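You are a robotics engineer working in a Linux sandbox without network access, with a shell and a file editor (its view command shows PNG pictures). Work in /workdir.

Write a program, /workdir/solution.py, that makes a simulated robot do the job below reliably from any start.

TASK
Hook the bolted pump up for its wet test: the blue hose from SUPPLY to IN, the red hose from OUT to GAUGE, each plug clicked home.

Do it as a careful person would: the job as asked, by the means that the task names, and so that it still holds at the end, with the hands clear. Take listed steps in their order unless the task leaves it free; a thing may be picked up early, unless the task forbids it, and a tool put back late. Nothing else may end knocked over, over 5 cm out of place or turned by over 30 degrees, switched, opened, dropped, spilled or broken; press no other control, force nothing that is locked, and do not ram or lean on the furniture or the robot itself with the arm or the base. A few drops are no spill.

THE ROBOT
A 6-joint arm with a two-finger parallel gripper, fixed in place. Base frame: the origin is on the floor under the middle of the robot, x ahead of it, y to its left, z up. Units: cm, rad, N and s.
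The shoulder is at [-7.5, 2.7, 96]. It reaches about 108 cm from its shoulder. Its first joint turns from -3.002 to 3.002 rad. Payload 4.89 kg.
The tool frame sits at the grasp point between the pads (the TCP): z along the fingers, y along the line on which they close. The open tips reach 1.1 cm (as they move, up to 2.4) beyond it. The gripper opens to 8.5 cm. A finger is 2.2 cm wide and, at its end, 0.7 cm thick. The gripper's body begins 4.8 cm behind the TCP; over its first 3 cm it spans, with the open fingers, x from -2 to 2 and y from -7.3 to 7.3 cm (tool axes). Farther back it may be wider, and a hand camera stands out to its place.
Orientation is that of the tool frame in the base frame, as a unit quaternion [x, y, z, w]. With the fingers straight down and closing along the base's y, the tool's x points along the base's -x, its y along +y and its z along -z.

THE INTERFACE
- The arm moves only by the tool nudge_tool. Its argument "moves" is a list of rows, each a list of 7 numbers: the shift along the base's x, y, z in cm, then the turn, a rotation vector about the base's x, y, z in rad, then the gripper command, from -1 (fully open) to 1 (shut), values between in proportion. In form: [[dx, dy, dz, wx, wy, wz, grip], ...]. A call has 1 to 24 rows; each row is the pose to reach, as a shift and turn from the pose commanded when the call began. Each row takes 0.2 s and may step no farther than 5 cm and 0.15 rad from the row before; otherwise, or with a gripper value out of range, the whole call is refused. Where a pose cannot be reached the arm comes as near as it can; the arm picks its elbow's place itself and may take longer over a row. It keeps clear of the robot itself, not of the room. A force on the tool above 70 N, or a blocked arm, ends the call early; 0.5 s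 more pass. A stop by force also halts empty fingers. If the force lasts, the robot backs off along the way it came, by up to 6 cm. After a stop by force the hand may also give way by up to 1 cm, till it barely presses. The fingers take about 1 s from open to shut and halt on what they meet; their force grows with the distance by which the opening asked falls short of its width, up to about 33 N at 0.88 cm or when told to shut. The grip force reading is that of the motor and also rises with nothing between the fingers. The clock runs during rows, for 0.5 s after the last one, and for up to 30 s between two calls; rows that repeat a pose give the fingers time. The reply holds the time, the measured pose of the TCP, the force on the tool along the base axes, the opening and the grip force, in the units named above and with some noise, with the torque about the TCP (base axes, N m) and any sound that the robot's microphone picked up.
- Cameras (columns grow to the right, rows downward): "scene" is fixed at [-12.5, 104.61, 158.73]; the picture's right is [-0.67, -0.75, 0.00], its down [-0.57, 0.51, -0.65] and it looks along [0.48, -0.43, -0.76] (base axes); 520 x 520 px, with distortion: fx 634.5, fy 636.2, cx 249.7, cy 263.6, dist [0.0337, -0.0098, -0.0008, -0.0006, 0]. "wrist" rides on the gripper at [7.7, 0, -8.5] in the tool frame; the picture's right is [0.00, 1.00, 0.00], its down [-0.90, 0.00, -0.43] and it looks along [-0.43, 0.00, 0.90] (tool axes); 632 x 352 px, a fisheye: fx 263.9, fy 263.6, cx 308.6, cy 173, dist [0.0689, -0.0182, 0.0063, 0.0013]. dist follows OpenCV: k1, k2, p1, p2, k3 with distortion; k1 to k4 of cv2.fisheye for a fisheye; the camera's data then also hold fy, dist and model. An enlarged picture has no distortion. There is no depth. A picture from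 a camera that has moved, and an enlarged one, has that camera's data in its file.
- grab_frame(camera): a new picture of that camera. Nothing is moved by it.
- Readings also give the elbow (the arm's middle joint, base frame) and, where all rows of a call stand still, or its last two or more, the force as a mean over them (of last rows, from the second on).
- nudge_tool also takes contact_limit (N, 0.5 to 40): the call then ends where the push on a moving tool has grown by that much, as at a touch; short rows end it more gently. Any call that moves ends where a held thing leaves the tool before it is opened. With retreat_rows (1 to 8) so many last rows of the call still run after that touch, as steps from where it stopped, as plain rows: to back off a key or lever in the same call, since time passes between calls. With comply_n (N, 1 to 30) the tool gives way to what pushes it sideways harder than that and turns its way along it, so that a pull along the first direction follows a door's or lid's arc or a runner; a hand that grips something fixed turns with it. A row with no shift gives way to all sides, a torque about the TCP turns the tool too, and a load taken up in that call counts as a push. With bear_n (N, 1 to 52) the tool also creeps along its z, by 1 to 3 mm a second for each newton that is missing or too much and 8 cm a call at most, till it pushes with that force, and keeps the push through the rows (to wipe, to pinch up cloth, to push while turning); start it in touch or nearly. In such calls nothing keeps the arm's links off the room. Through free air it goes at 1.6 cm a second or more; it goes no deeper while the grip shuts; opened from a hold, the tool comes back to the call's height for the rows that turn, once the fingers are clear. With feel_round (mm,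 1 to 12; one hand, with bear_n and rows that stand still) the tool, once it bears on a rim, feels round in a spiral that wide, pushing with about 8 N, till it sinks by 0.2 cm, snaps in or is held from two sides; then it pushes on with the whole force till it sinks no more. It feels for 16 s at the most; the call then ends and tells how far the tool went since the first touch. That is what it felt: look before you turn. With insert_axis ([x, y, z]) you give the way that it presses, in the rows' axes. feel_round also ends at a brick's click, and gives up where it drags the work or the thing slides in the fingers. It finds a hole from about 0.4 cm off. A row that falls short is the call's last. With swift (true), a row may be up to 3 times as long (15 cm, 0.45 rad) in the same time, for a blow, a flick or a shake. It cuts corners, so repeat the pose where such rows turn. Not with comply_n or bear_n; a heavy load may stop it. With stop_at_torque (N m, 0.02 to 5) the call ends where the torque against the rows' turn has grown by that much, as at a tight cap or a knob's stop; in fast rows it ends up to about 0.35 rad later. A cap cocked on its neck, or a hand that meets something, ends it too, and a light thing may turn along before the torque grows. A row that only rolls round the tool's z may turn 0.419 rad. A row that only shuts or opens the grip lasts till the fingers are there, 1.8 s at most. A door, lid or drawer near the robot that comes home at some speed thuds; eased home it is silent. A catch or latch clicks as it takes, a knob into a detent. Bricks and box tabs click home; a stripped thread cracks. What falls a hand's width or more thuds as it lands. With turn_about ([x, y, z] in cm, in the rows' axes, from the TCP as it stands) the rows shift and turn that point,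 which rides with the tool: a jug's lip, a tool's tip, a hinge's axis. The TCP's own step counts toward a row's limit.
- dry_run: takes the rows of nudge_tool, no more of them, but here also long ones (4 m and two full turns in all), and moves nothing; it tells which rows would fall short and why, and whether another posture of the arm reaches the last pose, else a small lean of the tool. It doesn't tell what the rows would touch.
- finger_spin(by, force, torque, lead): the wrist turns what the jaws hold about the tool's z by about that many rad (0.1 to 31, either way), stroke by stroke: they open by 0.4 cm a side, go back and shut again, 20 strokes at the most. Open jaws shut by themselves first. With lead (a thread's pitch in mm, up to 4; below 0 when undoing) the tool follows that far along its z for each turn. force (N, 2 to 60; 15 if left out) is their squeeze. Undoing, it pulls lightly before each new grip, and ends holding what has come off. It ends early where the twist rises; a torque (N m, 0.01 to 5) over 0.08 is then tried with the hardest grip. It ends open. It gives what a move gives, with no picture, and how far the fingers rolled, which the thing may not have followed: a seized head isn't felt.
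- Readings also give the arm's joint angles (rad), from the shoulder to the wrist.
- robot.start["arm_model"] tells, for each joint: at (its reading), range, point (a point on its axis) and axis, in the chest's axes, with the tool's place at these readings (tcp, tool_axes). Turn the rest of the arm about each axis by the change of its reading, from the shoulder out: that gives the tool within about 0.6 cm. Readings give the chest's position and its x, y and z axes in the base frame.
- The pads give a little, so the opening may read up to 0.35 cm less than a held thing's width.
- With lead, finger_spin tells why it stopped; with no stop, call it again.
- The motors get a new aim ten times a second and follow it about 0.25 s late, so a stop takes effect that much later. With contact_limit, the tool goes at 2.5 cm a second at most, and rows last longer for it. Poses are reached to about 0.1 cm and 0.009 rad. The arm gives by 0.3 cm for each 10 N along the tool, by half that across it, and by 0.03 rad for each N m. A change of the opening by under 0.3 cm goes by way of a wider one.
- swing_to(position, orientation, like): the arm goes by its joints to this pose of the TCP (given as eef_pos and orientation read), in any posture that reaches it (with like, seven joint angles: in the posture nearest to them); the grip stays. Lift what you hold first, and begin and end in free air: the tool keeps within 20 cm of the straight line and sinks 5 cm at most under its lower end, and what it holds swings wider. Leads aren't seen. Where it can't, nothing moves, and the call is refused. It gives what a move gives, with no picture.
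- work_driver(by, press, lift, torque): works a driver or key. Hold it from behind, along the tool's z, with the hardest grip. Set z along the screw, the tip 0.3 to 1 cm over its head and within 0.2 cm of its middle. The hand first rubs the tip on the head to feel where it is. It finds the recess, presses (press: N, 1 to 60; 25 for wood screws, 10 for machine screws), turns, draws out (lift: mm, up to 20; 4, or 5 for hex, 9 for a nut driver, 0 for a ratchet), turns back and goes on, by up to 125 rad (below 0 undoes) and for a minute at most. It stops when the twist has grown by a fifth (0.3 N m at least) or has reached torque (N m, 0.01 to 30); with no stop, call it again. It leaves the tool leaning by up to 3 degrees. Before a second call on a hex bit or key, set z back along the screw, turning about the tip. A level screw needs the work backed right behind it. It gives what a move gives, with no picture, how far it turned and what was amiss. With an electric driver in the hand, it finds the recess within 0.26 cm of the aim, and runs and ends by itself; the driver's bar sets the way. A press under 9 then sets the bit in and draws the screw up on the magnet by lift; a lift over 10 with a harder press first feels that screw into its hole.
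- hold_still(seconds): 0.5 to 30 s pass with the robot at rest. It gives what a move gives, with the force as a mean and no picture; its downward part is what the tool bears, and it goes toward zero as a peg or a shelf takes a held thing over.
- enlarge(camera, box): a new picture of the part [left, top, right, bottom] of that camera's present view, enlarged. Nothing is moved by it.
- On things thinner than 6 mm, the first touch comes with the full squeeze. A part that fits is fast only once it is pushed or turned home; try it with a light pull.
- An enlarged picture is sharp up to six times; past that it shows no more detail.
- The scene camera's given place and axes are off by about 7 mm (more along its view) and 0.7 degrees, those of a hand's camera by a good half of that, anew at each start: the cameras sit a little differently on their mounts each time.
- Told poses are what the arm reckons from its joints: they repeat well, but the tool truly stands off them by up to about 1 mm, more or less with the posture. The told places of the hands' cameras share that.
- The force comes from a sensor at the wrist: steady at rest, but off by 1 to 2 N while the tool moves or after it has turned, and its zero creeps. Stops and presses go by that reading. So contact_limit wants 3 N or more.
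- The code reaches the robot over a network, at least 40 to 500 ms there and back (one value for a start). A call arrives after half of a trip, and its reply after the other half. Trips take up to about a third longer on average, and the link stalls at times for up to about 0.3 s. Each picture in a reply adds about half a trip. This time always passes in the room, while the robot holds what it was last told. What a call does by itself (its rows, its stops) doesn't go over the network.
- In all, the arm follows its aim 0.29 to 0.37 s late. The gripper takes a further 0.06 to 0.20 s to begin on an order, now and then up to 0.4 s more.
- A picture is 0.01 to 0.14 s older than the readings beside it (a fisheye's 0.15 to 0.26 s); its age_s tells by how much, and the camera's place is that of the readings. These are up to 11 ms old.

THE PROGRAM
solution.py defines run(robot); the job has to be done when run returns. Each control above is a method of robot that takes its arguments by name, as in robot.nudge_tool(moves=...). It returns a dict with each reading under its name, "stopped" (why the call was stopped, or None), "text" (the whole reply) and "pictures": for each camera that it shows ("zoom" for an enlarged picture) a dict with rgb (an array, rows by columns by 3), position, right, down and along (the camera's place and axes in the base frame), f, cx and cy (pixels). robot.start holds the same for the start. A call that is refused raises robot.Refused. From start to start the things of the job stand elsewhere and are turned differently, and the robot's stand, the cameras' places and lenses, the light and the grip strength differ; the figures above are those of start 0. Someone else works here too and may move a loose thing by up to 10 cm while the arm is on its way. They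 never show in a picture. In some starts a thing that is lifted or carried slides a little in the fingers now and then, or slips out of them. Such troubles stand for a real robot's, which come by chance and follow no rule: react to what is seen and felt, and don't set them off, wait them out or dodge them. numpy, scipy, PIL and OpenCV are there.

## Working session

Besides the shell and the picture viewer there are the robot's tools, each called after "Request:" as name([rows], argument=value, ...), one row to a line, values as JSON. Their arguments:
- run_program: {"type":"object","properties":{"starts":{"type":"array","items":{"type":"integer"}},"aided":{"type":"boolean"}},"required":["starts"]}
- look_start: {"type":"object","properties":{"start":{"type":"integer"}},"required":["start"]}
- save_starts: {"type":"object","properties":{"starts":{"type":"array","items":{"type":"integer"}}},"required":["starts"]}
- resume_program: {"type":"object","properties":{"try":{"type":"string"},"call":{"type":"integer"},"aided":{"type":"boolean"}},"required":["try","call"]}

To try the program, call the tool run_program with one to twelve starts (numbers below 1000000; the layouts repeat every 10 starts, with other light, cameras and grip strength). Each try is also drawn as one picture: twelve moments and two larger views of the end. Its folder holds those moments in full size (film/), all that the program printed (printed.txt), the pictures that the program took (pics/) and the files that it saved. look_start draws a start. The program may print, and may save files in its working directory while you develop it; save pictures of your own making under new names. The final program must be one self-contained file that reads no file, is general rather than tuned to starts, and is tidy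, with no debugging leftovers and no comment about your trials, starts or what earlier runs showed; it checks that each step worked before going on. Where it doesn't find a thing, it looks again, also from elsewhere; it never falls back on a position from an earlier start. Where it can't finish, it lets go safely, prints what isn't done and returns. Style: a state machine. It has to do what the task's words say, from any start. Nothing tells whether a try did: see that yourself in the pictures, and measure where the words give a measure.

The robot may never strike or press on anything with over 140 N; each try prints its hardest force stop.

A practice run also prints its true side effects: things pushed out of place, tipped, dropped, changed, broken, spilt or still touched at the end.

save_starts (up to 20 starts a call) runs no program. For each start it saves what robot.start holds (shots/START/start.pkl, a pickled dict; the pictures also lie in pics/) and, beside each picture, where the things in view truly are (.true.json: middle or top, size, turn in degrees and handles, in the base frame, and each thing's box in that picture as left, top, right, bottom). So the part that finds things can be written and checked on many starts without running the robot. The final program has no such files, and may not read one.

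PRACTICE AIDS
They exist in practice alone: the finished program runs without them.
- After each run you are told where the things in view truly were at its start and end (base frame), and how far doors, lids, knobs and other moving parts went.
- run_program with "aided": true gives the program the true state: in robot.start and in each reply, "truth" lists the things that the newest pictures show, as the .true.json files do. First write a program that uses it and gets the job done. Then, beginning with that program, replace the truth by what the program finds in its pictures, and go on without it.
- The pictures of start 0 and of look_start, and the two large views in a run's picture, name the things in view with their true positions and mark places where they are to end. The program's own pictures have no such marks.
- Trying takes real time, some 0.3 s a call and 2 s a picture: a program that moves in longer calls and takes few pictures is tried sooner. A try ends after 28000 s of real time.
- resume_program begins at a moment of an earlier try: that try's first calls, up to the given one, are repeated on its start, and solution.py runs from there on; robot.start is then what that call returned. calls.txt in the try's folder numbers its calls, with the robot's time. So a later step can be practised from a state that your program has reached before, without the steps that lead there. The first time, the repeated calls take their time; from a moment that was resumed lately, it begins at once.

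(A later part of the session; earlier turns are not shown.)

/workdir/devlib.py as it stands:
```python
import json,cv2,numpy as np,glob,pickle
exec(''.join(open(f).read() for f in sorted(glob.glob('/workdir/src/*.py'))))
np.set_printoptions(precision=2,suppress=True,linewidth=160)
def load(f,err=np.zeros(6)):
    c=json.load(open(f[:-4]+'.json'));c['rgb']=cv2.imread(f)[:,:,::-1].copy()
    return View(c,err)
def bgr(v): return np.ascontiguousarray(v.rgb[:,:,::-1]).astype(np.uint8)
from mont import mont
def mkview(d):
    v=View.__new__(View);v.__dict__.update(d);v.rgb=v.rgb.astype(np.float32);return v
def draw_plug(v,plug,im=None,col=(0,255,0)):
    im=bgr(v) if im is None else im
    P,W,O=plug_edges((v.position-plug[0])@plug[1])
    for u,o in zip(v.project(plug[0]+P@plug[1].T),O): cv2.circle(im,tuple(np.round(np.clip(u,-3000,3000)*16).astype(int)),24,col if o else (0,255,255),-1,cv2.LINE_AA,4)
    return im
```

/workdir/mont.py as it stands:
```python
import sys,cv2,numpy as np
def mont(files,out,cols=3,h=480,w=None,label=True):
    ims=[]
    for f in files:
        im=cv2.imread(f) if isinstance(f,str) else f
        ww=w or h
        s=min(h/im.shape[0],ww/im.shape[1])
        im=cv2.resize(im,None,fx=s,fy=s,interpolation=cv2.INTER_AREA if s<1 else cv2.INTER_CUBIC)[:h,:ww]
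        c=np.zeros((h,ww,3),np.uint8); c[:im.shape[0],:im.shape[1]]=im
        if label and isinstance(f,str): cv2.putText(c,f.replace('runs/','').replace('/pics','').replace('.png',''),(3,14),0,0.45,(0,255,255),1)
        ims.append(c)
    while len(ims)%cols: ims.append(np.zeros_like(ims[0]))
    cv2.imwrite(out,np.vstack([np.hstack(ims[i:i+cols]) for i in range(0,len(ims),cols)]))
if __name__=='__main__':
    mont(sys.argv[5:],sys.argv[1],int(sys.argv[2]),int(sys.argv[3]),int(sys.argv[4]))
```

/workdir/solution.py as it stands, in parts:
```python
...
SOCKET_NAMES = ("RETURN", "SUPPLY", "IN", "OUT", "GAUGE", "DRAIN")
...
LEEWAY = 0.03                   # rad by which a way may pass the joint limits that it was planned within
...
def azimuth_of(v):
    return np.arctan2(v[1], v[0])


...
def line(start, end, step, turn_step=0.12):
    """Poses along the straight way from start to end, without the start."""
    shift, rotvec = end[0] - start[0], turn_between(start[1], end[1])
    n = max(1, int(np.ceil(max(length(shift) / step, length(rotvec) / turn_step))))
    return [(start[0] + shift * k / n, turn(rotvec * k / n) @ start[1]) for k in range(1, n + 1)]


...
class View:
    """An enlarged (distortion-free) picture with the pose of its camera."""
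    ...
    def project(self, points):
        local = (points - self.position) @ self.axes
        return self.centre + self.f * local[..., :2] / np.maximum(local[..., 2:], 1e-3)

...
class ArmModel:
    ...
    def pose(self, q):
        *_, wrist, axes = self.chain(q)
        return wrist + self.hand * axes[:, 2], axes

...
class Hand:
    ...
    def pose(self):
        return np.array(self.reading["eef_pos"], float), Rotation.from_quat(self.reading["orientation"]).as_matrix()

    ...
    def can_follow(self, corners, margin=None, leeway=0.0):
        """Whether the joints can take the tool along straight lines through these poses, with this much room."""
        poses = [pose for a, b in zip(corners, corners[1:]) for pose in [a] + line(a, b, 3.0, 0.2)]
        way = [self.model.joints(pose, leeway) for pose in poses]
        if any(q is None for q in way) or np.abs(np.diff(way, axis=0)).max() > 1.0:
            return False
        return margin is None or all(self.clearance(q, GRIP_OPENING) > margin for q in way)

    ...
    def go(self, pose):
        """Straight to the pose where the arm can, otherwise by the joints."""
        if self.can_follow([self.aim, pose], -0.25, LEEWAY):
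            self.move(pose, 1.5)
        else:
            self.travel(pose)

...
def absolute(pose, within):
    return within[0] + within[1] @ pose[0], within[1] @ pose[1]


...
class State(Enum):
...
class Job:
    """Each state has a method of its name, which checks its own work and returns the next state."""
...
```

```bash
cd /workdir && grep -v "follow None None" runs/061_start31/dev.txt | cut -c1-190 | head -130; cat show.py
```

```text
[  0.0] survey ('blue', 'SUPPLY')
[ 16.5] calibrate ('blue', 'SUPPLY')
    mount [-0.11 -0.11  0.42] [-0.06 -0.04 -0.01] [40.86 29.78 85.12] [40.91 37.33 84.81] [40.88 54.13 84.85] [40.91 67.91 84.73] [40.9  84.71 84.72] [40.96 92.43 84.58]
[ 64.0] find ('blue', 'SUPPLY')
    find#0 2 [27.36 40.56 74.72][-0.56  0.83 -0.07] [33.89 45.27 74.72][-0.52  0.85 -0.08]
[ 73.2] inspect ('blue', 'SUPPLY')
    fit#1 [27.38 40.64 74.75] [-0.59  0.81 -0.  ] d [0.01 0.08 0.03] shares [0.9  0.98]
    plan cost 0.21 lean 50 tool [-0.37  0.52 -0.77] az 60 1.0 None cpu 3.1
[ 82.4] grip ('blue', 'SUPPLY')
    fit#2 [27.37 40.63 74.76] [-0.59  0.81  0.  ] d [-0.01 -0.01  0.01] shares [0.9  0.98 1.  ]
    held [-0.2   0.    2.37] [ 0.77 -0.    0.64] w 1.8
[ 96.8] carry ('blue', 'SUPPLY')
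[109.0] align ('blue', 'SUPPLY')
    held#3 [-0.25  0.02  2.34] lean 50.9 share 0.93 w 1.8
    held#4 [-0.25  0.01  2.35] lean 51.0 share 0.80 w 1.8
[115.0] enter ('blue', 'SUPPLY')
[121.5] push ('blue', 'SUPPLY')
    follow None snap F [ 0.92 -1.   12.93] w 1.8 h -0.01
[124.2] tug ('blue', 'SUPPLY')
[133.7] release ('blue', 'SUPPLY')
[137.9] find ('blue', 'IN')
    find#5 2 [41.07 37.31 86.01][-0.03 -0.02 -1.  ]
    find#6 3 [41.02 37.31 86.06][-0.02 -0.01 -1.  ] [44.65 44.31 76.66][-0.02 -0.36 -0.93]
[149.8] inspect ('blue', 'IN')
    fit#7 [44.7  44.31 76.58] [-0.02 -0.35 -0.94] d [ 0.05 -0.   -0.08] shares [0.91 0.65]
    plan cost 3.33 lean 45 tool [-0.74 -0.42 -0.52] az -5 1.0 None cpu 7.9
[162.2] swivel ('blue', 'IN')
[190.2] find ('blue', 'IN')
    find#8 2 [40.94 37.31 86.07][ 0.   -0.03 -1.  ]
    find#9 3 [40.8  37.27 86.09][-0.02 -0.04 -1.  ]
    find#10 4 [40.86 37.29 86.09][-0.01 -0.03 -1.  ]
    find#11 5 [40.86 37.3  86.08][-0.01 -0.02 -1.  ] [39.5  43.67 76.44][ 0.53 -0.08 -0.85]
[221.0] inspect ('blue', 'IN')
[221.0] swivel ('blue', 'IN')
[247.2] find ('blue', 'IN')
    find#12 2
    find#13 3 [40.96 37.4  86.05][-0.03  0.   -1.  ]
    find#14 4 [40.88 37.42 86.08][-0.02 -0.01 -1.  ] [38.3  43.12 76.34][ 0.57  0.09 -0.82]
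[269.5] inspect ('blue', 'IN')
[269.5] fetch ('blue', 'IN')
    hose#15 5 272
    ends None
    fetch plan (array([33.85, 42.66, 81.57]), array([ 0.86,  0.06, -0.51])) [[34.0, 43.0, 92.0], [32.0, 44.0, 92.0], [32.0, 44.0, 83.0], [32.0, 44.0, 81.0]] cpu 0.5
[325.8] find ('blue', 'IN')
    find#16 2 [40.93 37.33 86.05][ 0.02 -0.03 -1.  ]
    find#17 3 [40.92 37.33 86.08][ 0.01 -0.03 -1.  ] [35.55 41.76 76.53][ 0.44  0.1  -0.89]
[341.1] inspect ('blue', 'IN')
    fit#18 [36.21 41.46 75.89] [ 0.37  0.25 -0.89] d [ 0.66 -0.3  -0.64] shares [0.9  0.04]
INSPECT: a close picture doesn't show the plug where it was seen before
[364.1] recover ('blue', 'IN')
[368.6] find ('blue', 'IN')
    find#19 2
    find#20 3 [41.05 37.42 86.03][ 0.01  0.   -1.  ]
    find#21 4 [40.9  37.42 86.08][-0. -0. -1.] [35.02 39.1  76.68][ 0.44 -0.05 -0.9 ]
[392.9] swivel ('blue', 'IN')
[392.9] fetch ('blue', 'IN')
    hose#22 5 268
    ends None
    fetch plan (array([32.76, 41.52, 82.71]), array([ 0.14, -0.96, -0.23])) [[33.0, 42.0, 93.0], [34.0, 46.0, 93.0], [34.0, 46.0, 84.0], [34.0, 46.0, 82.0]] cpu 0.4
    follow row 5: the arm was blocked; the commanded  None F [-4.2 -8.8  2.6] w 4.2 
[442.4] find ('blue', 'IN')
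    find#23 2
    find#24 3 [40.84 37.25 86.08][ 0.01 -0.03 -1.  ] [36.06 41.56 76.53][ 0.48  0.08 -0.88]
[457.0] inspect ('blue', 'IN')
    fit#25 [36.28 41.57 76.25] [ 0.47  0.13 -0.87] d [ 0.22  0.01 -0.28] shares [0.73 0.  ]
INSPECT: a close picture doesn't show the plug where it was seen before
[480.4] recover ('blue', 'IN')
[485.1] find ('blue', 'IN')
    find#26 2
    find#27 3 [40.82 37.29 86.09][-0.02 -0.01 -1.  ]
    find#28 4 [40.89 37.28 86.09][-0.01 -0.03 -1.  ] [34.92 38.97 76.65][ 0.44 -0.04 -0.9 ]
[508.5] inspect ('blue', 'IN')
    fit#29 [34.94 39.11 76.49] [ 0.43 -0.02 -0.9 ] d [ 0.02  0.14 -0.15] shares [0.98 0.94]
    plan cost 3.16 lean 40 tool [ 0.26  0.62 -0.74] az -30 -1.0 None cpu 10.8
[531.6] grip ('blue', 'IN')
    fit#30 [34.94 39.11 76.51] [ 0.43 -0.01 -0.9 ] d [-0.01 -0.01  0.02] shares [0.98 0.94 0.98]
    held [-0.04  0.    1.99] [ 0.65 -0.    0.76] w 1.75
[546.8] carry ('blue', 'IN')
[555.3] align ('blue', 'IN')
    held#31 [-0.   -0.03  2.  ] lean 40.9 share 1.00 w 1.73
    held#32 [ 0.01 -0.04  2.  ] lean 40.3 share 1.00 w 1.73
[560.4] enter ('blue', 'IN')
[567.0] push ('blue', 'IN')
    follow None snap F [-1.08  0.44 12.15] w 1.6 h -0.03
[569.7] tug ('blue', 'IN')
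[580.8] release ('blue', 'IN')
[585.0] find ('red', 'OUT')
    find#33 2 [29.92 65.84 74.72][ 0.39 -0.92  0.01] [22.58 62.62 74.72][ 0.4  -0.92  0.  ]
[594.0] inspect ('red', 'OUT')
    fit#34 [29.95 65.93 74.66] [ 0.4  -0.92  0.  ] d [ 0.03  0.09 -0.06] shares [0.76 0.93]
    plan cost 0.40 lean 55 tool [ 0.24 -0.52 -0.82] az 40 1.0 None cpu 3.2
[604.6] grip ('red', 'OUT')
    fit#35 [29.95 65.94 74.66] [ 0.4  -0.92  0.  ] d [ 0.    0.01 -0.01] shares [0.76 0.93 1.  ]
    held [-0.06 -0.    2.33] [0.82 0.   0.57] w 1.8
[616.7] carry ('red', 'OUT')
    follow row 9: the held thing left the tool; the c None F [ 0.6 -0.3 -1.1] w 0.0 h 0.27
CARRY: a move was stopped: stopped in row 9: the held thing left the tool; the commanded pose is now the measured one
[620.5] recover ('red', 'OUT')
[624.6] find ('red', 'OUT')
    find#36 2 [22.57 62.62 74.72][ 0.4  -0.92 -0.01] [29.62 64.52 74.72][ 0.33 -0.94 -0.01]
[631.6] inspect ('red', 'OUT')
    fit#37 [29.68 64.6  74.67] [ 0.34 -0.94 -0.  ] d [ 0.06  0.08 -0.05] shares [0.85 0.98]
    plan cost 0.41 lean 55 tool [ 0.2  -0.54 -0.82] az 40 1.0 None cpu 2.9
[641.3] grip ('red', 'OUT')
    fit#38 [29.69 64.61 74.65] [ 0.34 -0.94 -0.  ] d [ 0.01  0.02 -0.02] shares [0.85 0.98 1.  ]
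    held [-0.12  0.    2.31] [ 0.82 -0.    0.58] w 1.8
[653.8] carry ('red', 'OUT')
[664.8] align ('red', 'OUT')
    held#39 [-0.08 -0.01  2.27] lean 56.1 share 0.97 w 1.8
    held#40 [-0.04 -0.01  2.27] lean 55.9 share 1.00 w 1.8
[669.9] enter ('red', 'OUT')
[676.5] push ('red', 'OUT')
    follow None snap F [-0.86 -0.67 11.63] w 1.8 h 0.02
[679.2] tug ('red', 'OUT')
[690.3] release ('red', 'OUT')
[694.4] find ('red', 'GAUGE')
    find#41 2 [40.92 67.92 85.98][-0.06 -0.02 -1.  ] [37.73 74.45 76.63][ 0.19 -0.24 -0.95]
[700.8] inspect ('red', 'GAUGE')
    fit#42 [37.68 74.44 76.63] [ 0.2  -0.23 -0.95] d [-0.05 -0.01  0.01] shares [0.98 0.96]
    plan cost 0.36 lean 45 tool [ 0.75  0.2  -0.63] az 0 -1.0 None cpu 2.5
[716.0] grip ('red', 'GAUGE')
    fit#43 [37.68 74.43 76.63] [ 0.2  -0.23 -0.95] d [ 0.01 -0.01 -0.  ] shares [0.98 0.96 0.96]
    held [ 0.07 -0.    2.02] [ 0.71 -0.    0.71] w 1.8
[729.0] carry ('red', 'GAUGE')
[735.3] align ('red', 'GAUGE')
    held#44 [ 0.15 -0.    2.12] lean 46.2 share 1.00 w 1.8
    held#45 [ 0.15 -0.01  2.15] lean 47.3 share 0.96 w 1.8
[740.4] enter ('red', 'GAUGE')
[746.8] push ('red', 'GAUGE')
    follow None snap F [-0.1  -2.08 13.81] w 1.8 h 0.04
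from devlib import *
import sys
def logof(r):
    r,_,s=str(r).partition('.')
    return pickle.load(open(glob.glob(f'/workdir/runs/{int(r):03d}_start{s or "*"}/log.pkl')[0],'rb'))
if __name__=='__main__':
    ims=[]
    for a in sys.argv[1:]:
        r,ks=a.split(':');S,e,L=logof(r)
        for k in ks.split(','):
            E=L[int(k)]
            for d in E[1]:
                v=mkview(d);im=bgr(v)
                if E[0]=='fit': draw_plug(v,E[3],im,(255,0,255));draw_plug(v,E[4],im)
                else:
                    for p in E[3]: draw_plug(v,p,im)
                cv2.putText(im,f'{r}:{k}',(5,20),0,.7,(255,255,255),2);ims.append(im)
    mont(ims,'v/m.png',min(len(ims),3 if len(ims) in(3,5,6,9) else 4),480,480)
```

View /workdir/runs/061_start31/film.png

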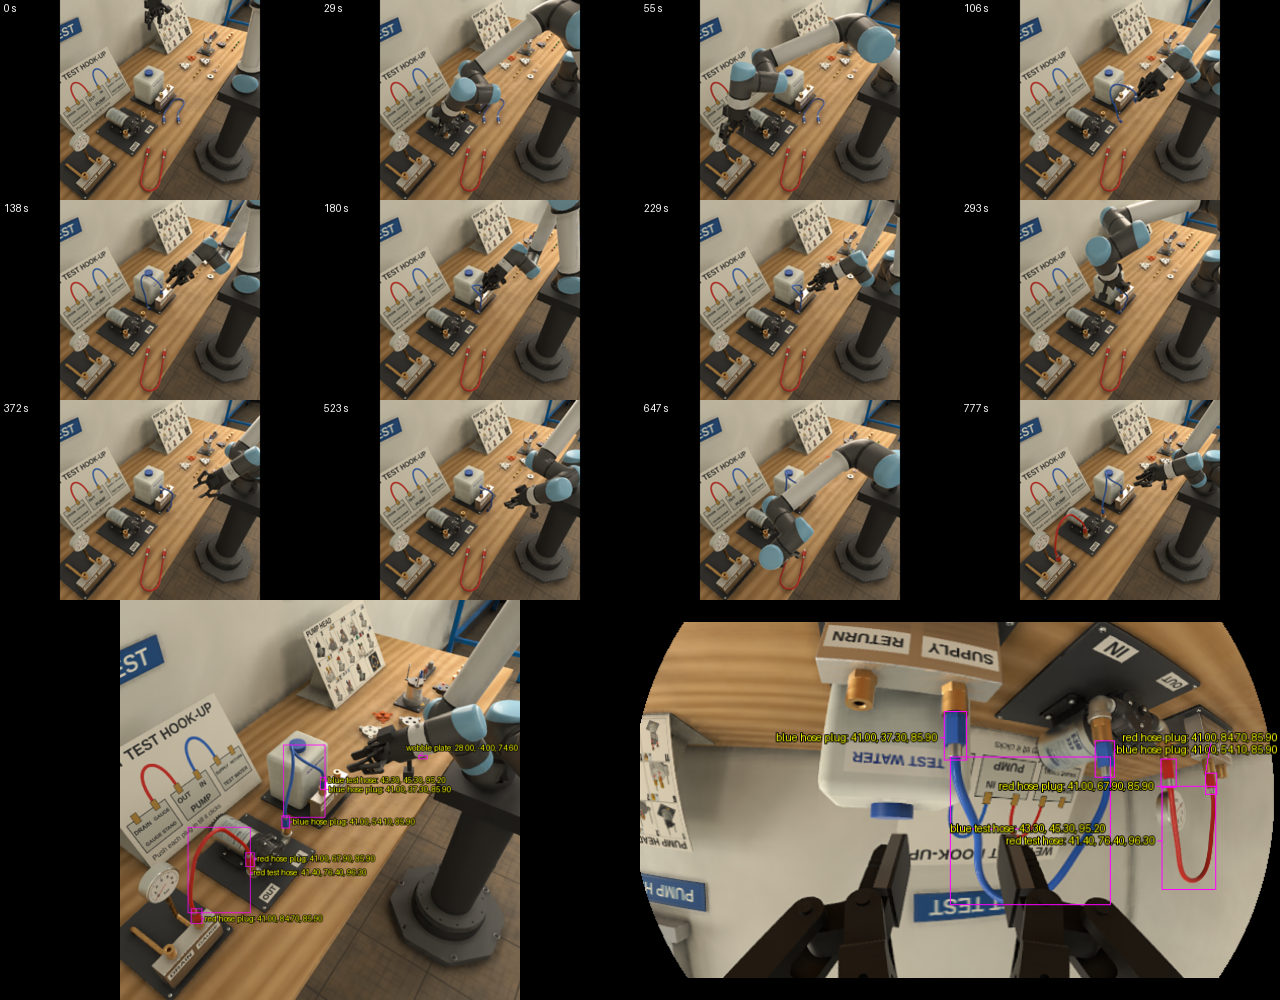

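```bash
cd /workdir && cat src/g_plan.py
```

```text
# ---------------------------------------------------------------- planning grips

def relative(pose, to):
    return (pose[0] - to[0]) @ to[1], to[1].T @ pose[1]


def absolute(pose, within):
    return within[0] + within[1] @ pose[0], within[1] @ pose[1]


def shifted(pose, by):
    return pose[0] + by, pose[1]


def backed_off(pose, by):
    return shifted(pose, -by * pose[1][:, 2])


def grip_pose(plug, lean, inward, bite):
    """The tool's pose that grips the hexagon.

    The fingers come in along inward (square to the plug) and toward the nose, at the angle lean to the plug's
    axis.  They reach past the axis by bite and stay behind the face that will sit on the socket.  The camera is
    on the nose's side, or with a negative lean on the hose's.
    """
    axis, tip = plug[1][:, 2], finger_reach(2 * HEX_RADIUS)
    sine, cosine = abs(np.sin(lean)), np.cos(lean)
    along = FINGER_HALF_WIDTH * sine + tip * cosine + 0.3 - HEX_HALF
    deep = FINGER_HALF_WIDTH * abs(cosine) + tip * sine - bite
    return plug[0] - along * axis - deep * inward, frame(axis * cosine + inward * sine, np.sign(lean) * axis)


def pinched(plug, grip):
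    """The pose of a plug once the pads have shut on it."""
    axis, across_pads = plug[1][:, 2], grip[1][:, 1]
    return plug[0], swing(axis, unit(axis - across_pads * (axis @ across_pads))) @ plug[1]


def over_socket(held, socket, azimuth, height):
    """The tool's pose, facing azimuth, that holds the plug upright and this far above its seat in the socket."""
    axes = frame(-UP, heading(azimuth)) @ frame(held[1][:, 2], UP).T
    return socket + (HEX_HALF + height) * UP - axes @ held[0], axes


def seat_of(socket):
    return socket + HEX_HALF * UP, frame(-UP, heading(0))


def tail_of(plug):
    """About where the hose runs a good way behind a plug."""
    return plug[0] - 7 * plug[1][:, 2]


def hose_balls(first, second):
    """Balls round the curve that a hose roughly takes between two plugs; wider where that is less sure."""
    t = np.linspace(0, 1, 17)[:, None]
    step = HOSE_LENGTH / (len(t) - 1)
    start, end = ([plug[0], plug[0] - step * plug[1][:, 2]] for plug in (first, second))
    arch = (1 - t) * start[1] + t * end[1] + 12 * np.sin(np.pi * t) * UP

    def curve(x):
        return np.vstack([start, x.reshape(-1, 3), end[::-1]])

    def strain(x):
        points = curve(x)
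        stretch, bend = length(np.diff(points, axis=0)) - step, np.diff(points, 2, axis=0)
        return np.concatenate([6 * stretch, bend.ravel(), 0.02 * (points[:, 2] - first[0][2] + 20)])

    points = curve(least_squares(strain, arch[2:-2].ravel(), max_nfev=60).x)
    return np.column_stack([points, 0.8 + 1.2 * np.sin(np.pi * t) ** 2])


def with_other_end(hand, colour, other):
    """The hoses to keep clear of while gripping a plug: also the other plug of a loose hose, if it is known."""
    if other is None or colour in hand.hoses:
        return hand.hoses
    parts = ((2.2, NOSE_RADIUS), (0.6, HEX_RADIUS), (-0.6, HEX_RADIUS), (-1.8, FERRULE_RADIUS), (-3.0, HOSE_RADIUS))
    return {**hand.hoses, colour: np.array([[*other[0] + z * other[1][:, 2], radius] for z, radius in parts])}


def standing_plug(bench, socket, azimuth):
    """Where the loose end comes to stand when the hose arches from a socket toward azimuth."""
    way = heading(azimuth)
    return np.append(socket[:2] + 7.2 * way[:2], bench.top + NOSE_END), frame(-UP - 0.28 * way, way)


def arch_azimuth(tool_azimuth, side):
    """The way that a hose arches from an upright plug in the fingers, if it bends to this side (1 is left)."""
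    return tool_azimuth + side * 1.2


def seatings(hand, held, socket, hoses):
    """(azimuth, room) for each side from which the hand can seat a plug that it holds like this."""
    options = []
    for azimuth in azimuth_of(hand.bench.back) + np.radians(np.arange(-40, 91, 5)):
        seated = over_socket(held, socket, azimuth, 0.0)
        others = (shifted(seated, -UP), shifted(seated, 2 * HOVER * UP), backed_off(seated, STAND_OFF))
        if all(hand.model.joints(pose) is not None for pose in others):
            room = hand.clearance(hand.model.joints(seated), GRIP_OPENING, pad_allowance=3.0, hoses=hoses)
            if room > 0.8:
                options.append((azimuth, room))
    return options


def grips(hand, plug, lean, skew=0.0, bites=(1.1, 0.85, 0.6), hoses=None):
    """(pose, room) for each side from which the fingers can get round a plug or a strand of hose at this lean.

    The pads stand askew to it by skew, and turn it by that much as they shut.
    """
    options = []
    for inward in circle(36) @ frame(plug[1][:, 2], heading(0.0, 1.56)).T:
        for bite in bites:
            pose = grip_pose((plug[0], turn(skew * inward) @ plug[1]), lean, inward, bite)
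            q = hand.model.joints(pose) if pose[1][2, 2] < -0.15 else None
            if all(hand.clearance(q, opening, hoses=hoses) > 0.05 for opening in (GRIP_OPENING, 2 * HEX_RADIUS)):
                corners = [backed_off(pose, STAND_OFF), pose, shifted(pose, 4 * UP)]
                room = min(hand.clearance(hand.model.joints(c), GRIP_OPENING, 3.0, hoses) for c in corners[:2])
                if room > 0.6 and hand.can_follow(corners):
                    options.append((pose, room))
                break
    return options


def tethered_way(bench, grip, held, socket, azimuth):
    """Corners of the way for a plug whose hose is fast at its other end: up first, then across."""
    hover = over_socket(held, socket, azimuth, HOVER)
    centre, axes = absolute(held, grip)
    upright = swing(axes[:, 2], -UP) @ grip[1]
    raised = np.append(centre[:2] - 1.5 * bench.back[:2], max(socket[2] + HEX_HALF + HOVER + 0.5, centre[2] + 3))
    return [shifted(grip, 3 * UP), (raised - upright @ held[0], upright), hover]


def free_way(hand, grip, held, socket, azimuth):
    """Corners of the way for a plug of a loose hose: up till the hose hangs, and upright over the open bench."""
    back, left, hover = hand.bench.back, hand.bench.left, over_socket(held, socket, azimuth, HOVER)
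    in_front = [shifted(hover, HOVER * UP - ahead * back + aside * left)
                for ahead in (12, 9, 6) for aside in (0, 3, 6, 9, 12)]
    upright = next((pose for pose in in_front if hand.can_follow([pose, hover], 0.0)), hover)
    to_go = absolute(held, upright)[0] - absolute(held, grip)[0]
    rise = (to_go[2] - 2) * UP + min(to_go @ back, 0) * back
    lifted, raised = shifted(grip, 3 * UP), [shifted(grip, rise + share * (to_go - rise)) for share in (0, 0.5, 1)]
    return [lifted, *[pose for pose in raised if hand.can_follow([lifted, pose], 1.0)][:1], upright, hover]


# The tool's pose to grip a plug in, and either the azimuth from which to seat it with the side to which its hose
# bends, or the tool's pose to lay it down at.
Plan = namedtuple("Plan", "cost plug grip azimuth side lay_at", defaults=(None, None, None))
GOOD_COST, RELAYING_COST = 1.3, 0.7

# Angles by which the pads may stand askew to a plug; a lying one turns less readily than a hanging one.
LYING_SKEWS, HANGING_SKEWS = (0, 0.2, -0.2), (0, 0.2, -0.2, 0.4, -0.4)


def plan_plugging(hand, colour, plug, other, socket, tethered, skew=0.0, leans=range(30, 76, 5)):
    """The best grip on a plug with the side from which to seat it; other is the hose's other plug, if known.

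    A first plug is seated so that the loose end comes to stand in the open, a second so that the hose twists least.
    """
    bench, plans = hand.bench, []
    hoses_then = dict(hand.hoses)
    if tethered:
        hoses_then[colour] = hose_balls(other, seat_of(socket))[:-2]
    for lean in np.radians(leans):
        options = [(pinched(plug, grip), grip, room)
                   for grip, room in grips(hand, plug, lean, skew, hoses=with_other_end(hand, colour, other))]
        ways_in = seatings(hand, relative(*options[0][:2]), socket, hoses_then) if options else []
        for (gripped, grip, grip_room), (azimuth, seat_room) in itertools.product(options, ways_in):
            cost = abs(lean - 0.9) + max(2.2 - grip_room, 0) ** 2 + max(2.2 - seat_room, 0) ** 2
            side = 1 if other is None else np.sign((tail_of(other) - tail_of(plug)) @ grip[1][:, 1])
            if tethered:
                facing = azimuth_of(swing(gripped[1][:, 2], -UP) @ grip[1][:, 2])
                hose_swing = azimuth_of(socket - other[0]) - azimuth_of(plug[0] - other[0])
                cost += 0.4 * abs(wrap(azimuth - facing - hose_swing))
            else:
                cost += 1.5 * wrap(arch_azimuth(azimuth, side) - azimuth_of(bench.handy)) ** 2
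                cost += 3 * abs(grip[1][2, 1])
                cost += 6 * max(lean - 0.96, 0)     # the hose's weight may tip the plug to a greater lean
            plans.append(Plan(cost, gripped, grip, azimuth, side))
    for plan in sorted(plans, key=lambda plan: plan.cost):
        way = tethered_way(bench, plan.grip, relative(plan.plug, plan.grip), socket, plan.azimuth)
        if not tethered or hand.can_follow(way):
            return plan
    return None


def plan_second_plug(hand, colour, plug, anchor, socket):
    return good_enough(plan_plugging(hand, colour, plug, anchor, socket, True, skew) for skew in HANGING_SKEWS)


def plan_pressing(hand, plug):
    """The best grip on a plug that already stands in its socket."""
    return cheapest(Plan(abs(lean - 0.9) + max(2.2 - room, 0) ** 2, plug, grip, azimuth_of(grip[1][:, 2]), 1)
                    for lean in np.radians([40, 50, 60]) for grip, room in grips(hand, plug, lean))


def hose_ends(plugs):
    """Each plug with the hose's other plug, or with None if that was not found."""
    return [(plug, next((other for other in plugs if other is not plug), None)) for plug in plugs]


def cheapest(plans):
    return min(filter(None, plans), key=lambda plan: plan.cost, default=None)


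def good_enough(plans):
    """The first good one of these plans, else the cheapest."""
    best = None
    for plan in plans:
        best = cheapest([best, plan])
        if best and best.cost < GOOD_COST:
            break
    return best


def relayings(hand, colour, plug, other, socket):
    """Plans to draw a loose hose along the bench by this plug, each at the cost of plugging it in from there."""
    bench = hand.bench
    options = []
    for lean in np.radians([90, 80, 100, 70, 110, 60, 120, 45, -90, -100, -80, -70]):
        poses = [grip for grip, _ in grips(hand, plug, lean, hoses=with_other_end(hand, colour, other))]
        options += sorted(poses, key=lambda grip: abs(grip[1][2, 1]))[:1]
    level = swing(plug[1][:, 2], unit(plug[1][:, 2] * [1, 1, 0])) @ plug[1]
    off_middle = np.clip((plug[0] - (other or plug)[0]) @ bench.back / 2, -4, 4)
    aside = (plug[0] - bench.middle) @ bench.left
    square = wrap(2 * (azimuth_of(bench.left) - azimuth_of(level[:, 2]))) / 2
    for yaw, pull in itertools.product((square + 0.4, square, 0, square - 0.4), (8, 14, 20, 26, 34, 44)):
        left = aside - np.clip(aside + 12, -pull, pull)
        place = bench.middle + (off_middle - 14) * bench.back + left * bench.left + HEX_RADIUS * UP
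        laid = place, turn(yaw * UP) @ level
        for grip in options if length(place - plug[0]) > 4 else []:
            end = absolute(relative(grip, plug), laid)
            if hand.can_follow([grip, shifted(grip, 2 * UP), shifted(end, 2 * UP), end], 0.0):
                ends = hose_ends([absolute(relative(each, plug), laid) for each in (plug, other) if each])
                then = cheapest(plan_plugging(hand, colour, *pair, socket, False, leans=[50]) for pair in ends)
                if then:
                    yield Plan(then.cost + RELAYING_COST, plug, grip, lay_at=end)
                break


def plan_first_plug(hand, colour, plugs, socket):
    """Choose the end of a loose hose to plug in first, or to lay down better where the arm can't get at it well."""
    # The end that is not held swings outward, so the front end is the one to hold: nothing then goes over the edge.
    ends = sorted(hose_ends(plugs), key=lambda end: end[0][0] @ hand.bench.back)
    direct = (cheapest(plan_plugging(hand, colour, *end, socket, False, skew) for end in ends) for skew in LYING_SKEWS)
    return good_enough(itertools.chain(direct, *(relayings(hand, colour, *end, socket) for end in ends)))


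def plan_swivelling(hand, plug, by):
    """Poses, from the grip on, that turn a seated plug in its socket by as much of this angle as the hand can."""
    def has_room(pose):
        return all(hand.clearance(hand.model.joints(each), GRIP_OPENING, pad_allowance=3.0) > 1.2
                   for each in (pose, backed_off(pose, STAND_OFF)))

    turned = [(plug[0], turn(np.sign(by) * a * UP) @ plug[1]) for a in np.arange(0, abs(by), 0.08)]
    strokes = [list(itertools.takewhile(has_room, (absolute(relative(grip, plug), each) for each in turned)))
               for lean in np.radians([50, 40]) for grip, _ in grips(hand, plug, lean)]
    return max(strokes, key=len, default=[])


def laying_out_way(hand, grip, strand, ends, socket):
    """Corners of the way that lifts a loose hose by a strand till it hangs, and lays it out on the open bench.

    The plugs touch down first, and the hose then follows toward the side of its socket.
    """
    bench, held = hand.bench, relative(strand, grip)
    feet = strand[0] if ends is None else ends
    hang = np.clip(HOSE_LENGTH - length(feet - strand[0]), 22, 30)
    among_fixed_things = (feet - bench.middle) @ bench.back > -4
    over_feet = np.append(feet[:2], bench.top + hang + SOCKET_HEIGHT * among_fixed_things) - strand[0]
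    outward = np.sign((socket - bench.middle) @ bench.left) * bench.left
    yaw = azimuth_of(-outward) - azimuth_of(feet - strand[0] + grip[1][:, 1])
    for more_yaw, aside in itertools.product((0, 0.3, -0.3), (-8, -2, -14)):
        axes = turn((yaw + more_yaw) * UP) @ grip[1]
        foot = bench.middle - 11.5 * bench.back + aside * bench.left + HOSE_RADIUS * UP
        arc = [(foot + hang * np.cos(a) * UP + (hang + 2) * np.sin(a) * outward - axes @ held[0], axes)
               for a in np.radians([0, 30, 60, 85, 90])]
        for lift, share in itertools.product((12, 3), (0, 0.5, 1)):
            rise = [shifted(grip, lift * UP), shifted(grip, over_feet + share * (foot - feet) * [1, 1, 0])]
            if hand.can_follow([grip] + rise, 0.0) and hand.can_follow(arc[:-1], 0.0):
                return rise + arc
    return None


def parking_way(hand, grip, strand, end, anchor):
    """Corners of the way that lifts the loose end of a hose by a strand and stands it up on the open bench."""
    bench = hand.bench
    if end is None or length((end - strand[0])[:2]) > 8:
        end = np.append(strand[0][:2], bench.top + NOSE_END)
    goal = np.append((anchor[0] + 10 * bench.handy)[:2], bench.top + NOSE_END - 0.5)
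    about_anchor = wrap(azimuth_of(goal - anchor[0]) - azimuth_of(end - anchor[0]))
    lift = max(anchor[0][2] + 1 - end[2], 2) * UP
    for share in (0.5, 0.25, 0):
        swung = turn(share * about_anchor * UP)
        parked = goal + swung @ (grip[0] - end), swung @ grip[1]
        way = [shifted(grip, lift), shifted(parked, lift + (end - goal)[2] * UP), shifted(parked, 2 * UP)]
        if hand.can_follow([grip] + way, 0.0):
            return way + [parked]
    return None


def spreading_way(hand, grip, strand, ends, middle):
    """Corners of the way that draws one leg of a lying hose away from the other."""
    across = unit(np.cross(strand[1][:, 2], UP))
    off_middle = (strand[0] - middle) @ across
    shift = 6 * np.sign(off_middle) * across
    way = [shifted(grip, 2.5 * UP), shifted(grip, 2.5 * UP + shift), shifted(grip, shift)]
    stays_in_the_open = all(3 < (hand.bench.middle - p - shift) @ hand.bench.back < 20 for p in (strand[0], ends))
    return way if abs(off_middle) > 1 and stays_in_the_open and hand.can_follow([grip] + way[:2], 0.0) else None


def plan_fetching(hand, colour, points, anchor, socket, attempt):
    """A grip on the hose itself and the way that brings its loose ends into the open; None if there is none.

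    A hose that is fast at one end is parked by its lowest part.  A loose one is in turn spread by a leg and
    laid out by its middle.  Each attempt passes over one more of the best strands, so that no two are alike.
    """
    loose = points if anchor is None else points[length((points - anchor[0])[:, :2]) > 2.5]
    ends = thick_part(loose[loose[:, 2] < hand.bench.top + 15])

    def first_plan(rank, way_of, *aims):
        ranked = sorted(strands(loose), key=lambda strand: rank(strand[0]))
        for strand in ranked[attempt:] + ranked[:attempt]:
            rest = points[length(points - strand[0]) > 2.5][::3]
            hoses = {**hand.hoses, colour: np.insert(rest, 3, 0.0, axis=1)}
            options = [(abs(np.cos(lean)) + 2 * abs(grip[1][2, 1]) + max(2.2 - room, 0) ** 2, grip)
                       for lean in np.radians([90, 65, 115, 40, 140, -90, -65, -115])
                       for grip, room in grips(hand, strand, lean, bites=(0.9, 0.6, 0.3), hoses=hoses)]
            for _, grip in sorted(options, key=lambda option: option[0])[:12]:
                way = way_of(hand, grip, strand, ends, *aims)
                if way:
                    return hoses, grip, way
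        return None

    if anchor:
        return first_plan(lambda point: point[2], parking_way, anchor)
    if ends is None:
        return first_plan(lambda point: point[2], laying_out_way, socket)
    spread = attempt % 2 == 0 and first_plan(lambda point: abs(7 - length(point - ends)), spreading_way,
                                                   loose.mean(0))
    return spread or first_plan(lambda point: abs(HOSE_LENGTH / 2 - length(point - ends)), laying_out_way, socket)
```

```bash
cd /workdir && cat > t36.py <<'E'
import re,glob,sys,numpy as np
IN=[(41,64.1),(41,54.1),(46,59.1),(41,59.1),(41,54.1),(46,64.1),(51,54.1),(51,54.1),(56,54.1),(46,54.1)]
rows=[]
for r in sys.argv[1:]:
  for f in glob.glob(f'runs/{r}_*/dev.txt'):
    s=int(f.split('start')[1].split('/')[0]);t=open(f).read();o=f'{s%10} {r}.{s:<3}'
    for col,n1,n2,off in(('blue','SUPPLY','IN',-16.8),('red','OUT','GAUGE',13.77)):
        m=re.search(r"inspect \('%s', '%s'\)\n    fit#\d+ \[([^\]]*)\].*\n(?:    plan cost (\S+))?"%(col,n2),t)
        if not m: o+=' | ?';continue
        pl=re.findall(r"plan cost (\S+) lean (\d+) tool \[([^\]]*)\] az (\S+) (\S+)",t[:m.start()])[-1]
        tool=np.array(pl[2].split(),float)
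        p=np.array(m.group(1).split(),float)-[IN[s%10][0],IN[s%10][1]+off,74]
        o+=f' | from {np.degrees(np.arctan2(tool[1],tool[0])):4.0f} az {pl[3]:>3} side {pl[4]:>4} -> {np.degrees(np.arctan2(p[1],p[0]))%360:4.0f} r {np.hypot(*p[:2]):.1f} cost {m.group(2)}'
    rows.append(o)
print('\n'.join(sorted(rows)))
E
python t36.py 045 056 061; grep -n "" runs/061_start31/calls.txt | awk -F'[ :]+' '1' | sed -n 140,175p | cut -c1-260
```

```text
0 045.10  | from   86 az  60 side  1.0 ->  130 r 7.5 cost 0.24 | from  -29 az  40 side  1.0 ->  120 r 7.7 cost 0.30
0 056.30  | from   86 az  60 side  1.0 ->  143 r 8.4 cost 0.03 | from  -28 az  40 side  1.0 ->  108 r 7.1 cost 1.09
0 061.70  | from   87 az  60 side  1.0 ->  141 r 8.8 cost 0.04 | from  -26 az  40 side  1.0 ->  123 r 8.1 cost 0.15
1 045.11  | from  125 az  60 side  1.0 ->   65 r 7.7 cost 2.47 | from  -67 az  40 side  1.0 ->  120 r 7.4 cost 0.24
1 056.31  | ? | ?
1 061.31  | from  125 az  60 side  1.0 ->   62 r 7.9 cost 3.33 | from  -70 az  40 side  1.0 ->  117 r 7.4 cost 0.36
1 061.51  | from  125 az  60 side  1.0 ->   65 r 7.7 cost 2.63 | from  -65 az  40 side  1.0 ->  123 r 7.9 cost 0.04
2 045.12  | from  111 az  60 side  1.0 ->  135 r 7.6 cost 0.31 | from  -39 az  40 side  1.0 ->  117 r 7.3 cost 0.65
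2 056.32  | from  111 az  60 side  1.0 ->  125 r 7.3 cost 0.67 | from  -38 az  40 side  1.0 ->  123 r 8.4 cost 0.04
2 061.62  | from  112 az  60 side  1.0 ->  131 r 7.6 cost 0.30 | from  -37 az  40 side  1.0 ->  119 r 7.6 cost 0.38
3 045.13  | from  117 az  60 side  1.0 ->  133 r 8.5 cost 0.04 | from  -96 az  40 side  1.0 ->  110 r 7.5 cost 0.11
3 056.33  | ? | ?
3 061.33  | from  117 az  60 side  1.0 ->  132 r 8.0 cost 0.04 | from  -46 az  40 side  1.0 ->  104 r 7.2 cost 0.94
3 061.63  | from  116 az  60 side  1.0 ->  127 r 7.2 cost 0.33 | from  -96 az  40 side  1.0 ->  110 r 7.0 cost 0.53
3 061.83  | from  117 az  60 side  1.0 ->  133 r 7.4 cost 0.32 | from  -96 az  40 side  1.0 ->  109 r 7.2 cost 0.59
4 045.14  | from   90 az  55 side  1.0 ->  112 r 7.4 cost 1.16 | from  -95 az  40 side  1.0 ->  119 r 8.3 cost 0.04
4 056.34  | from   91 az  60 side  1.0 ->  113 r 7.5 cost 0.26 | from  -95 az  40 side  1.0 ->  108 r 6.6 cost 0.66
4 061.64  | from   91 az  55 side  1.0 ->  128 r 8.8 cost 0.08 | from  -95 az  40 side  1.0 ->  121 r 8.3 cost 0.04
5 045.15  | from   73 az  60 side  1.0 ->  121 r 7.4 cost 0.48 | from  -33 az  40 side  1.0 ->  119 r 7.7 cost 0.43
5 056.35  | from   72 az  60 side  1.0 ->  119 r 7.4 cost 0.95 | from  -32 az  40 side  1.0 ->  111 r 7.8 cost 1.00
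5 061.95  | from   72 az  60 side  1.0 ->  118 r 7.5 cost 0.34 | from  -81 az  40 side  1.0 ->  119 r 7.7 cost 0.26
6 045.16  | from   99 az  55 side  1.0 ->  134 r 8.5 cost 0.03 | from    7 az  45 side  1.0 ->  122 r 7.9 cost 0.26
6 056.36  | from   98 az  55 side  1.0 ->  129 r 8.3 cost 0.03 | from    7 az  45 side  1.0 ->  114 r 6.9 cost 1.28
6 061.66  | from   98 az  60 side  1.0 ->  131 r 8.1 cost 0.04 | from  -15 az  45 side  1.0 ->  133 r 8.4 cost 0.04
6 061.76  | from   98 az  60 side  1.0 ->  132 r 7.4 cost 0.28 | from    6 az  45 side  1.0 ->  119 r 7.6 cost 0.33
7 045.17  | from   99 az  60 side  1.0 ->  131 r 7.6 cost 0.32 | from    4 az  45 side  1.0 ->  133 r 8.5 cost 0.04
7 056.37  | from   99 az  60 side  1.0 ->  137 r 7.9 cost 0.18 | from  -14 az  45 side  1.0 ->  113 r 7.0 cost 1.29
8 045.18  | from   95 az  55 side  1.0 ->  124 r 7.4 cost 0.33 | from  -32 az  50 side  1.0 ->  117 r 7.0 cost 1.25
8 056.38  | from   95 az  55 side  1.0 ->  127 r 7.5 cost 0.21 | from  -10 az  50 side  1.0 ->  117 r 6.9 cost 0.69
9 045.19  | from   90 az  60 side  1.0 ->  132 r 7.9 cost 0.19 | from  -50 az  45 side  1.0 ->  127 r 8.3 cost 0.04
9 056.39  | from   90 az  60 side  1.0 ->  133 r 7.7 cost 0.27 | from  -49 az  45 side  1.0 ->  126 r 8.1 cost 0.04
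9 061.99  | from   88 az  60 side  1.0 ->  125 r 7.7 cost 0.32 | from  -51 az  45 side  1.0 ->  120 r 7.4 cost 0.30
140:140 368.6 s nudge_tool
141:141 372.2 s nudge_tool
142:142 372.5 s enlarge
143:143 376.8 s nudge_tool
144:144 377.1 s enlarge
145:145 380.8 s nudge_tool
146:146 381.0 s enlarge
147:147 388.8 s nudge_tool
148:148 392.9 s nudge_tool
149:149 393.2 s enlarge
150:150 399.7 s nudge_tool
151:151 399.9 s enlarge
152:152 403.9 s nudge_tool
153:153 404.2 s enlarge
154:154 407.6 s nudge_tool
155:155 407.8 s enlarge
156:156 411.4 s nudge_tool
157:157 411.8 s enlarge
158:158 414.9 s nudge_tool
159:159 415.2 s enlarge
160:160 422.2 s nudge_tool
161:161 424.0 s nudge_tool
162:162 427.3 s nudge_tool
163:163 429.7 s nudge_tool
164:164 432.0 s nudge_tool
165:165 433.8 s nudge_tool
166:166 436.0 s nudge_tool
167:167 438.6 s nudge_tool
168:168 440.8 s nudge_tool
169:169 442.4 s nudge_tool
170:170 447.4 s nudge_tool
171:171 447.7 s enlarge
172:172 453.1 s nudge_tool
173:173 453.3 s enlarge
174:174 457.0 s nudge_tool
175:175 457.2 s enlarge
```

```bash
cd /workdir && cat > film3.py <<'E'
def bring(self,corners):
    h=self.hand
    def tr():
        r=self.robot.enlarge(camera='scene',box=BOX(self));T=r['truth'];T=T['things'] if isinstance(T,dict) else T
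        print('T',absolute(self.held,h.pose)[0].round(1),'az %.0f'%np.degrees(azimuth_of(h.pose[1][:,2])),[np.round(t['centre'],1).tolist() for t in T if 'blue hose plug' in t['name']])
    for c in corners:
        print('C',h.can_follow([h.aim,c],-0.25,LEEWAY))
        for p in (line(h.aim,c,7,0.5) if h.can_follow([h.aim,c],-0.25,LEEWAY) else [c]):
            h.go(p);tr()
def BOX(self):
    u=View(self.robot.start['pictures']['scene']).project(self.socket+[-4,4,0]);u=np.clip(u,110,410)
    return [int(x) for x in(*(u-110),*(u+110))]
Job.bring=bring
def align(self):
    self.seated=set(SOCKET_NAMES);return State.END
Job.align=align
E
cat src/*.py dev.py film3.py > solution.py
```

```text
(no output)
```

Request:
run_program(starts=[31,33], aided=true)

```text
start 31: the program ran to its end; ended at 195 s after 99 calls; force stops 0; side effects: wt blue a is still touched; picture: runs/062_start31/film.png
truly, at the start (base frame, cm): blue test hose middle [34.0, 33.1, 74.5]; blue hose plug middle [27.3, 40.8, 74.8], turned 48.0 degrees; blue hose plug middle [33.8, 45.5, 74.8], turned 50.0 degrees; red test hose middle [22.1, 74.0, 74.5]; red hose plug middle [22.8, 62.5, 74.8], turned 34.0 degrees; red hose plug middle [30.1, 65.7, 74.8], turned 34.0 degrees; valve plate middle [48.7, -5.0, 74.7], turned -90.0 degrees; piston middle [37.0, 2.4, 74.8], turned -90.0 degrees
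truly, at the end (base frame, cm): blue test hose middle [47.1, 42.7, 91.2]; blue hose plug middle [41.0, 37.4, 88.9], turned 58.0 degrees; blue hose plug middle [45.0, 44.2, 76.4], turned -10.0 degrees; red test hose middle [22.1, 74.0, 74.5]; red hose plug middle [22.8, 62.5, 74.8], turned 34.0 degrees; red hose plug middle [30.1, 65.7, 74.8], turned 34.0 degrees; piston middle [37.0, 2.4, 74.8], turned -90.0 degrees; hook-up chart middle [74.6, 57.4, 87.3], turned -92.0 degrees; piston middle [37.0, -2.3, 74.8], turned -90.0 degrees; wobble plate middle [28.0, -4.0, 74.6], turned -90.0 degrees
C True
T [27.4 40.6 77.7] az 126 [[27.0, 41.3, 74.8], [33.8, 45.5, 74.8]]
C True
CARRY: a move was stopped: stopped in row 1: the held thing left the tool; the commanded pose is now the measured one
C True
T [27.  41.1 77.9] az 125 [[26.8, 41.6, 74.8], [33.8, 45.5, 74.8]]
C True
CARRY: a move was stopped: stopped in row 1: the held thing left the tool; the commanded pose is now the measured one
C True
T [26.9 41.4 77.8] az 124 [[26.8, 41.6, 77.8], [33.8, 45.5, 74.8]]
C True
T [26.9 41.4 84. ] az 124 [[26.8, 41.6, 83.9], [34.2, 45.8, 74.9]]
T [26.9 41.4 90.1] az 124 [[26.8, 41.5, 90.0], [34.4, 45.7, 74.8]]
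C True
T [27.4 41.5 90.2] az 115 [[27.3, 41.7, 90.0], [34.6, 45.9, 75.0]]
T [27.9 41.8 90.4] az 94 [[27.9, 41.9, 90.3], [34.6, 46.0, 75.1]]
T [28.4 42.2 90.8] az 71 [[28.3, 42.3, 90.6], [34.6, 45.3, 75.3]]
T [28.8 42.8 91.4] az 61 [[28.8, 42.9, 91.2], [38.0, 45.8, 76.3]]
T [29.  43.3 92. ] az 60 [[29.1, 43.5, 91.9], [33.5, 48.5, 78.8]]
C True
T [34.9 40.4 90.6] az 60 [[35.0, 40.5, 90.4], [40.2, 45.9, 76.8]]
T [40.9 37.3 89. ] az 60 [[41.0, 37.4, 88.9], [45.0, 44.2, 76.4]]

start 33: the program ran to its end; ended at 95 s after 63 calls; force stops 0; side effects: wt blue a is still touched; picture: runs/062_start33/film.png
truly, at the start (base frame, cm): blue test hose middle [31.6, 48.8, 74.5]; blue hose plug middle [23.0, 56.7, 74.8], turned 37.0 degrees; blue hose plug middle [30.1, 60.3, 74.8], turned 38.0 degrees; red test hose middle [29.5, 80.7, 74.5]; red hose plug middle [22.3, 71.6, 74.8], turned -8.0 degrees; red hose plug middle [29.9, 69.1, 74.8], turned -8.0 degrees; piston middle [37.0, 7.4, 74.8], turned -90.0 degrees; valve plate middle [48.7, 0.0, 74.7], turned -90.0 degrees; piston middle [37.0, 2.7, 74.8], turned -90.0 degrees
truly, at the end (base frame, cm): blue test hose middle [37.7, 50.0, 91.4]; blue hose plug middle [41.0, 42.2, 88.9], turned 55.0 degrees; blue hose plug middle [37.2, 48.6, 76.5], turned 30.0 degrees; red test hose middle [29.5, 80.7, 74.5]; red hose plug middle [22.3, 71.6, 74.8], turned -8.0 degrees; red hose plug middle [29.9, 69.1, 74.8], turned -8.0 degrees; piston middle [37.0, 7.4, 74.8], turned -90.0 degrees; piston middle [37.0, 2.7, 74.8], turned -90.0 degrees; wobble plate middle [28.0, 1.0, 74.6], turned -90.0 degrees
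C True
T [23.2 56.5 77.9] az 117 [[23.1, 56.7, 77.8], [30.1, 60.3, 74.8]]
C True
T [23.2 56.5 84. ] az 117 [[23.1, 56.7, 84.0], [30.7, 60.7, 74.9]]
T [23.2 56.5 90.2] az 117 [[23.1, 56.7, 90.2], [30.8, 60.9, 75.0]]
C True
T [24.5 53.4 90.4] az 103 [[24.3, 53.5, 90.3], [31.1, 60.5, 75.1]]
T [25.8 50.4 90.6] az 79 [[25.6, 50.5, 90.5], [31.2, 60.5, 75.1]]
T [27.  47.6 91. ] az 62 [[26.8, 47.6, 90.8], [31.4, 60.1, 75.3]]
T [28.2 44.9 91.6] az 57 [[28.0, 44.9, 91.3], [34.4, 50.1, 76.5]]
T [29.  42.3 92.2] az 60 [[29.0, 42.2, 91.9], [23.4, 48.0, 77.3]]
C True
T [35.  42.3 90.7] az 60 [[35.0, 42.2, 90.4], [33.1, 49.5, 76.5]]
T [41.  42.2 89.1] az 60 [[41.0, 42.2, 88.9], [37.3, 48.6, 76.5]]
```

```bash
cd /workdir && python mont.py v/m.png 4 380 380 $(ls runs/062_start31/pics/*zoom.png | tail -8) $(ls runs/062_start33/pics/*zoom.png | tail -8)
```

```text
(no output)
```

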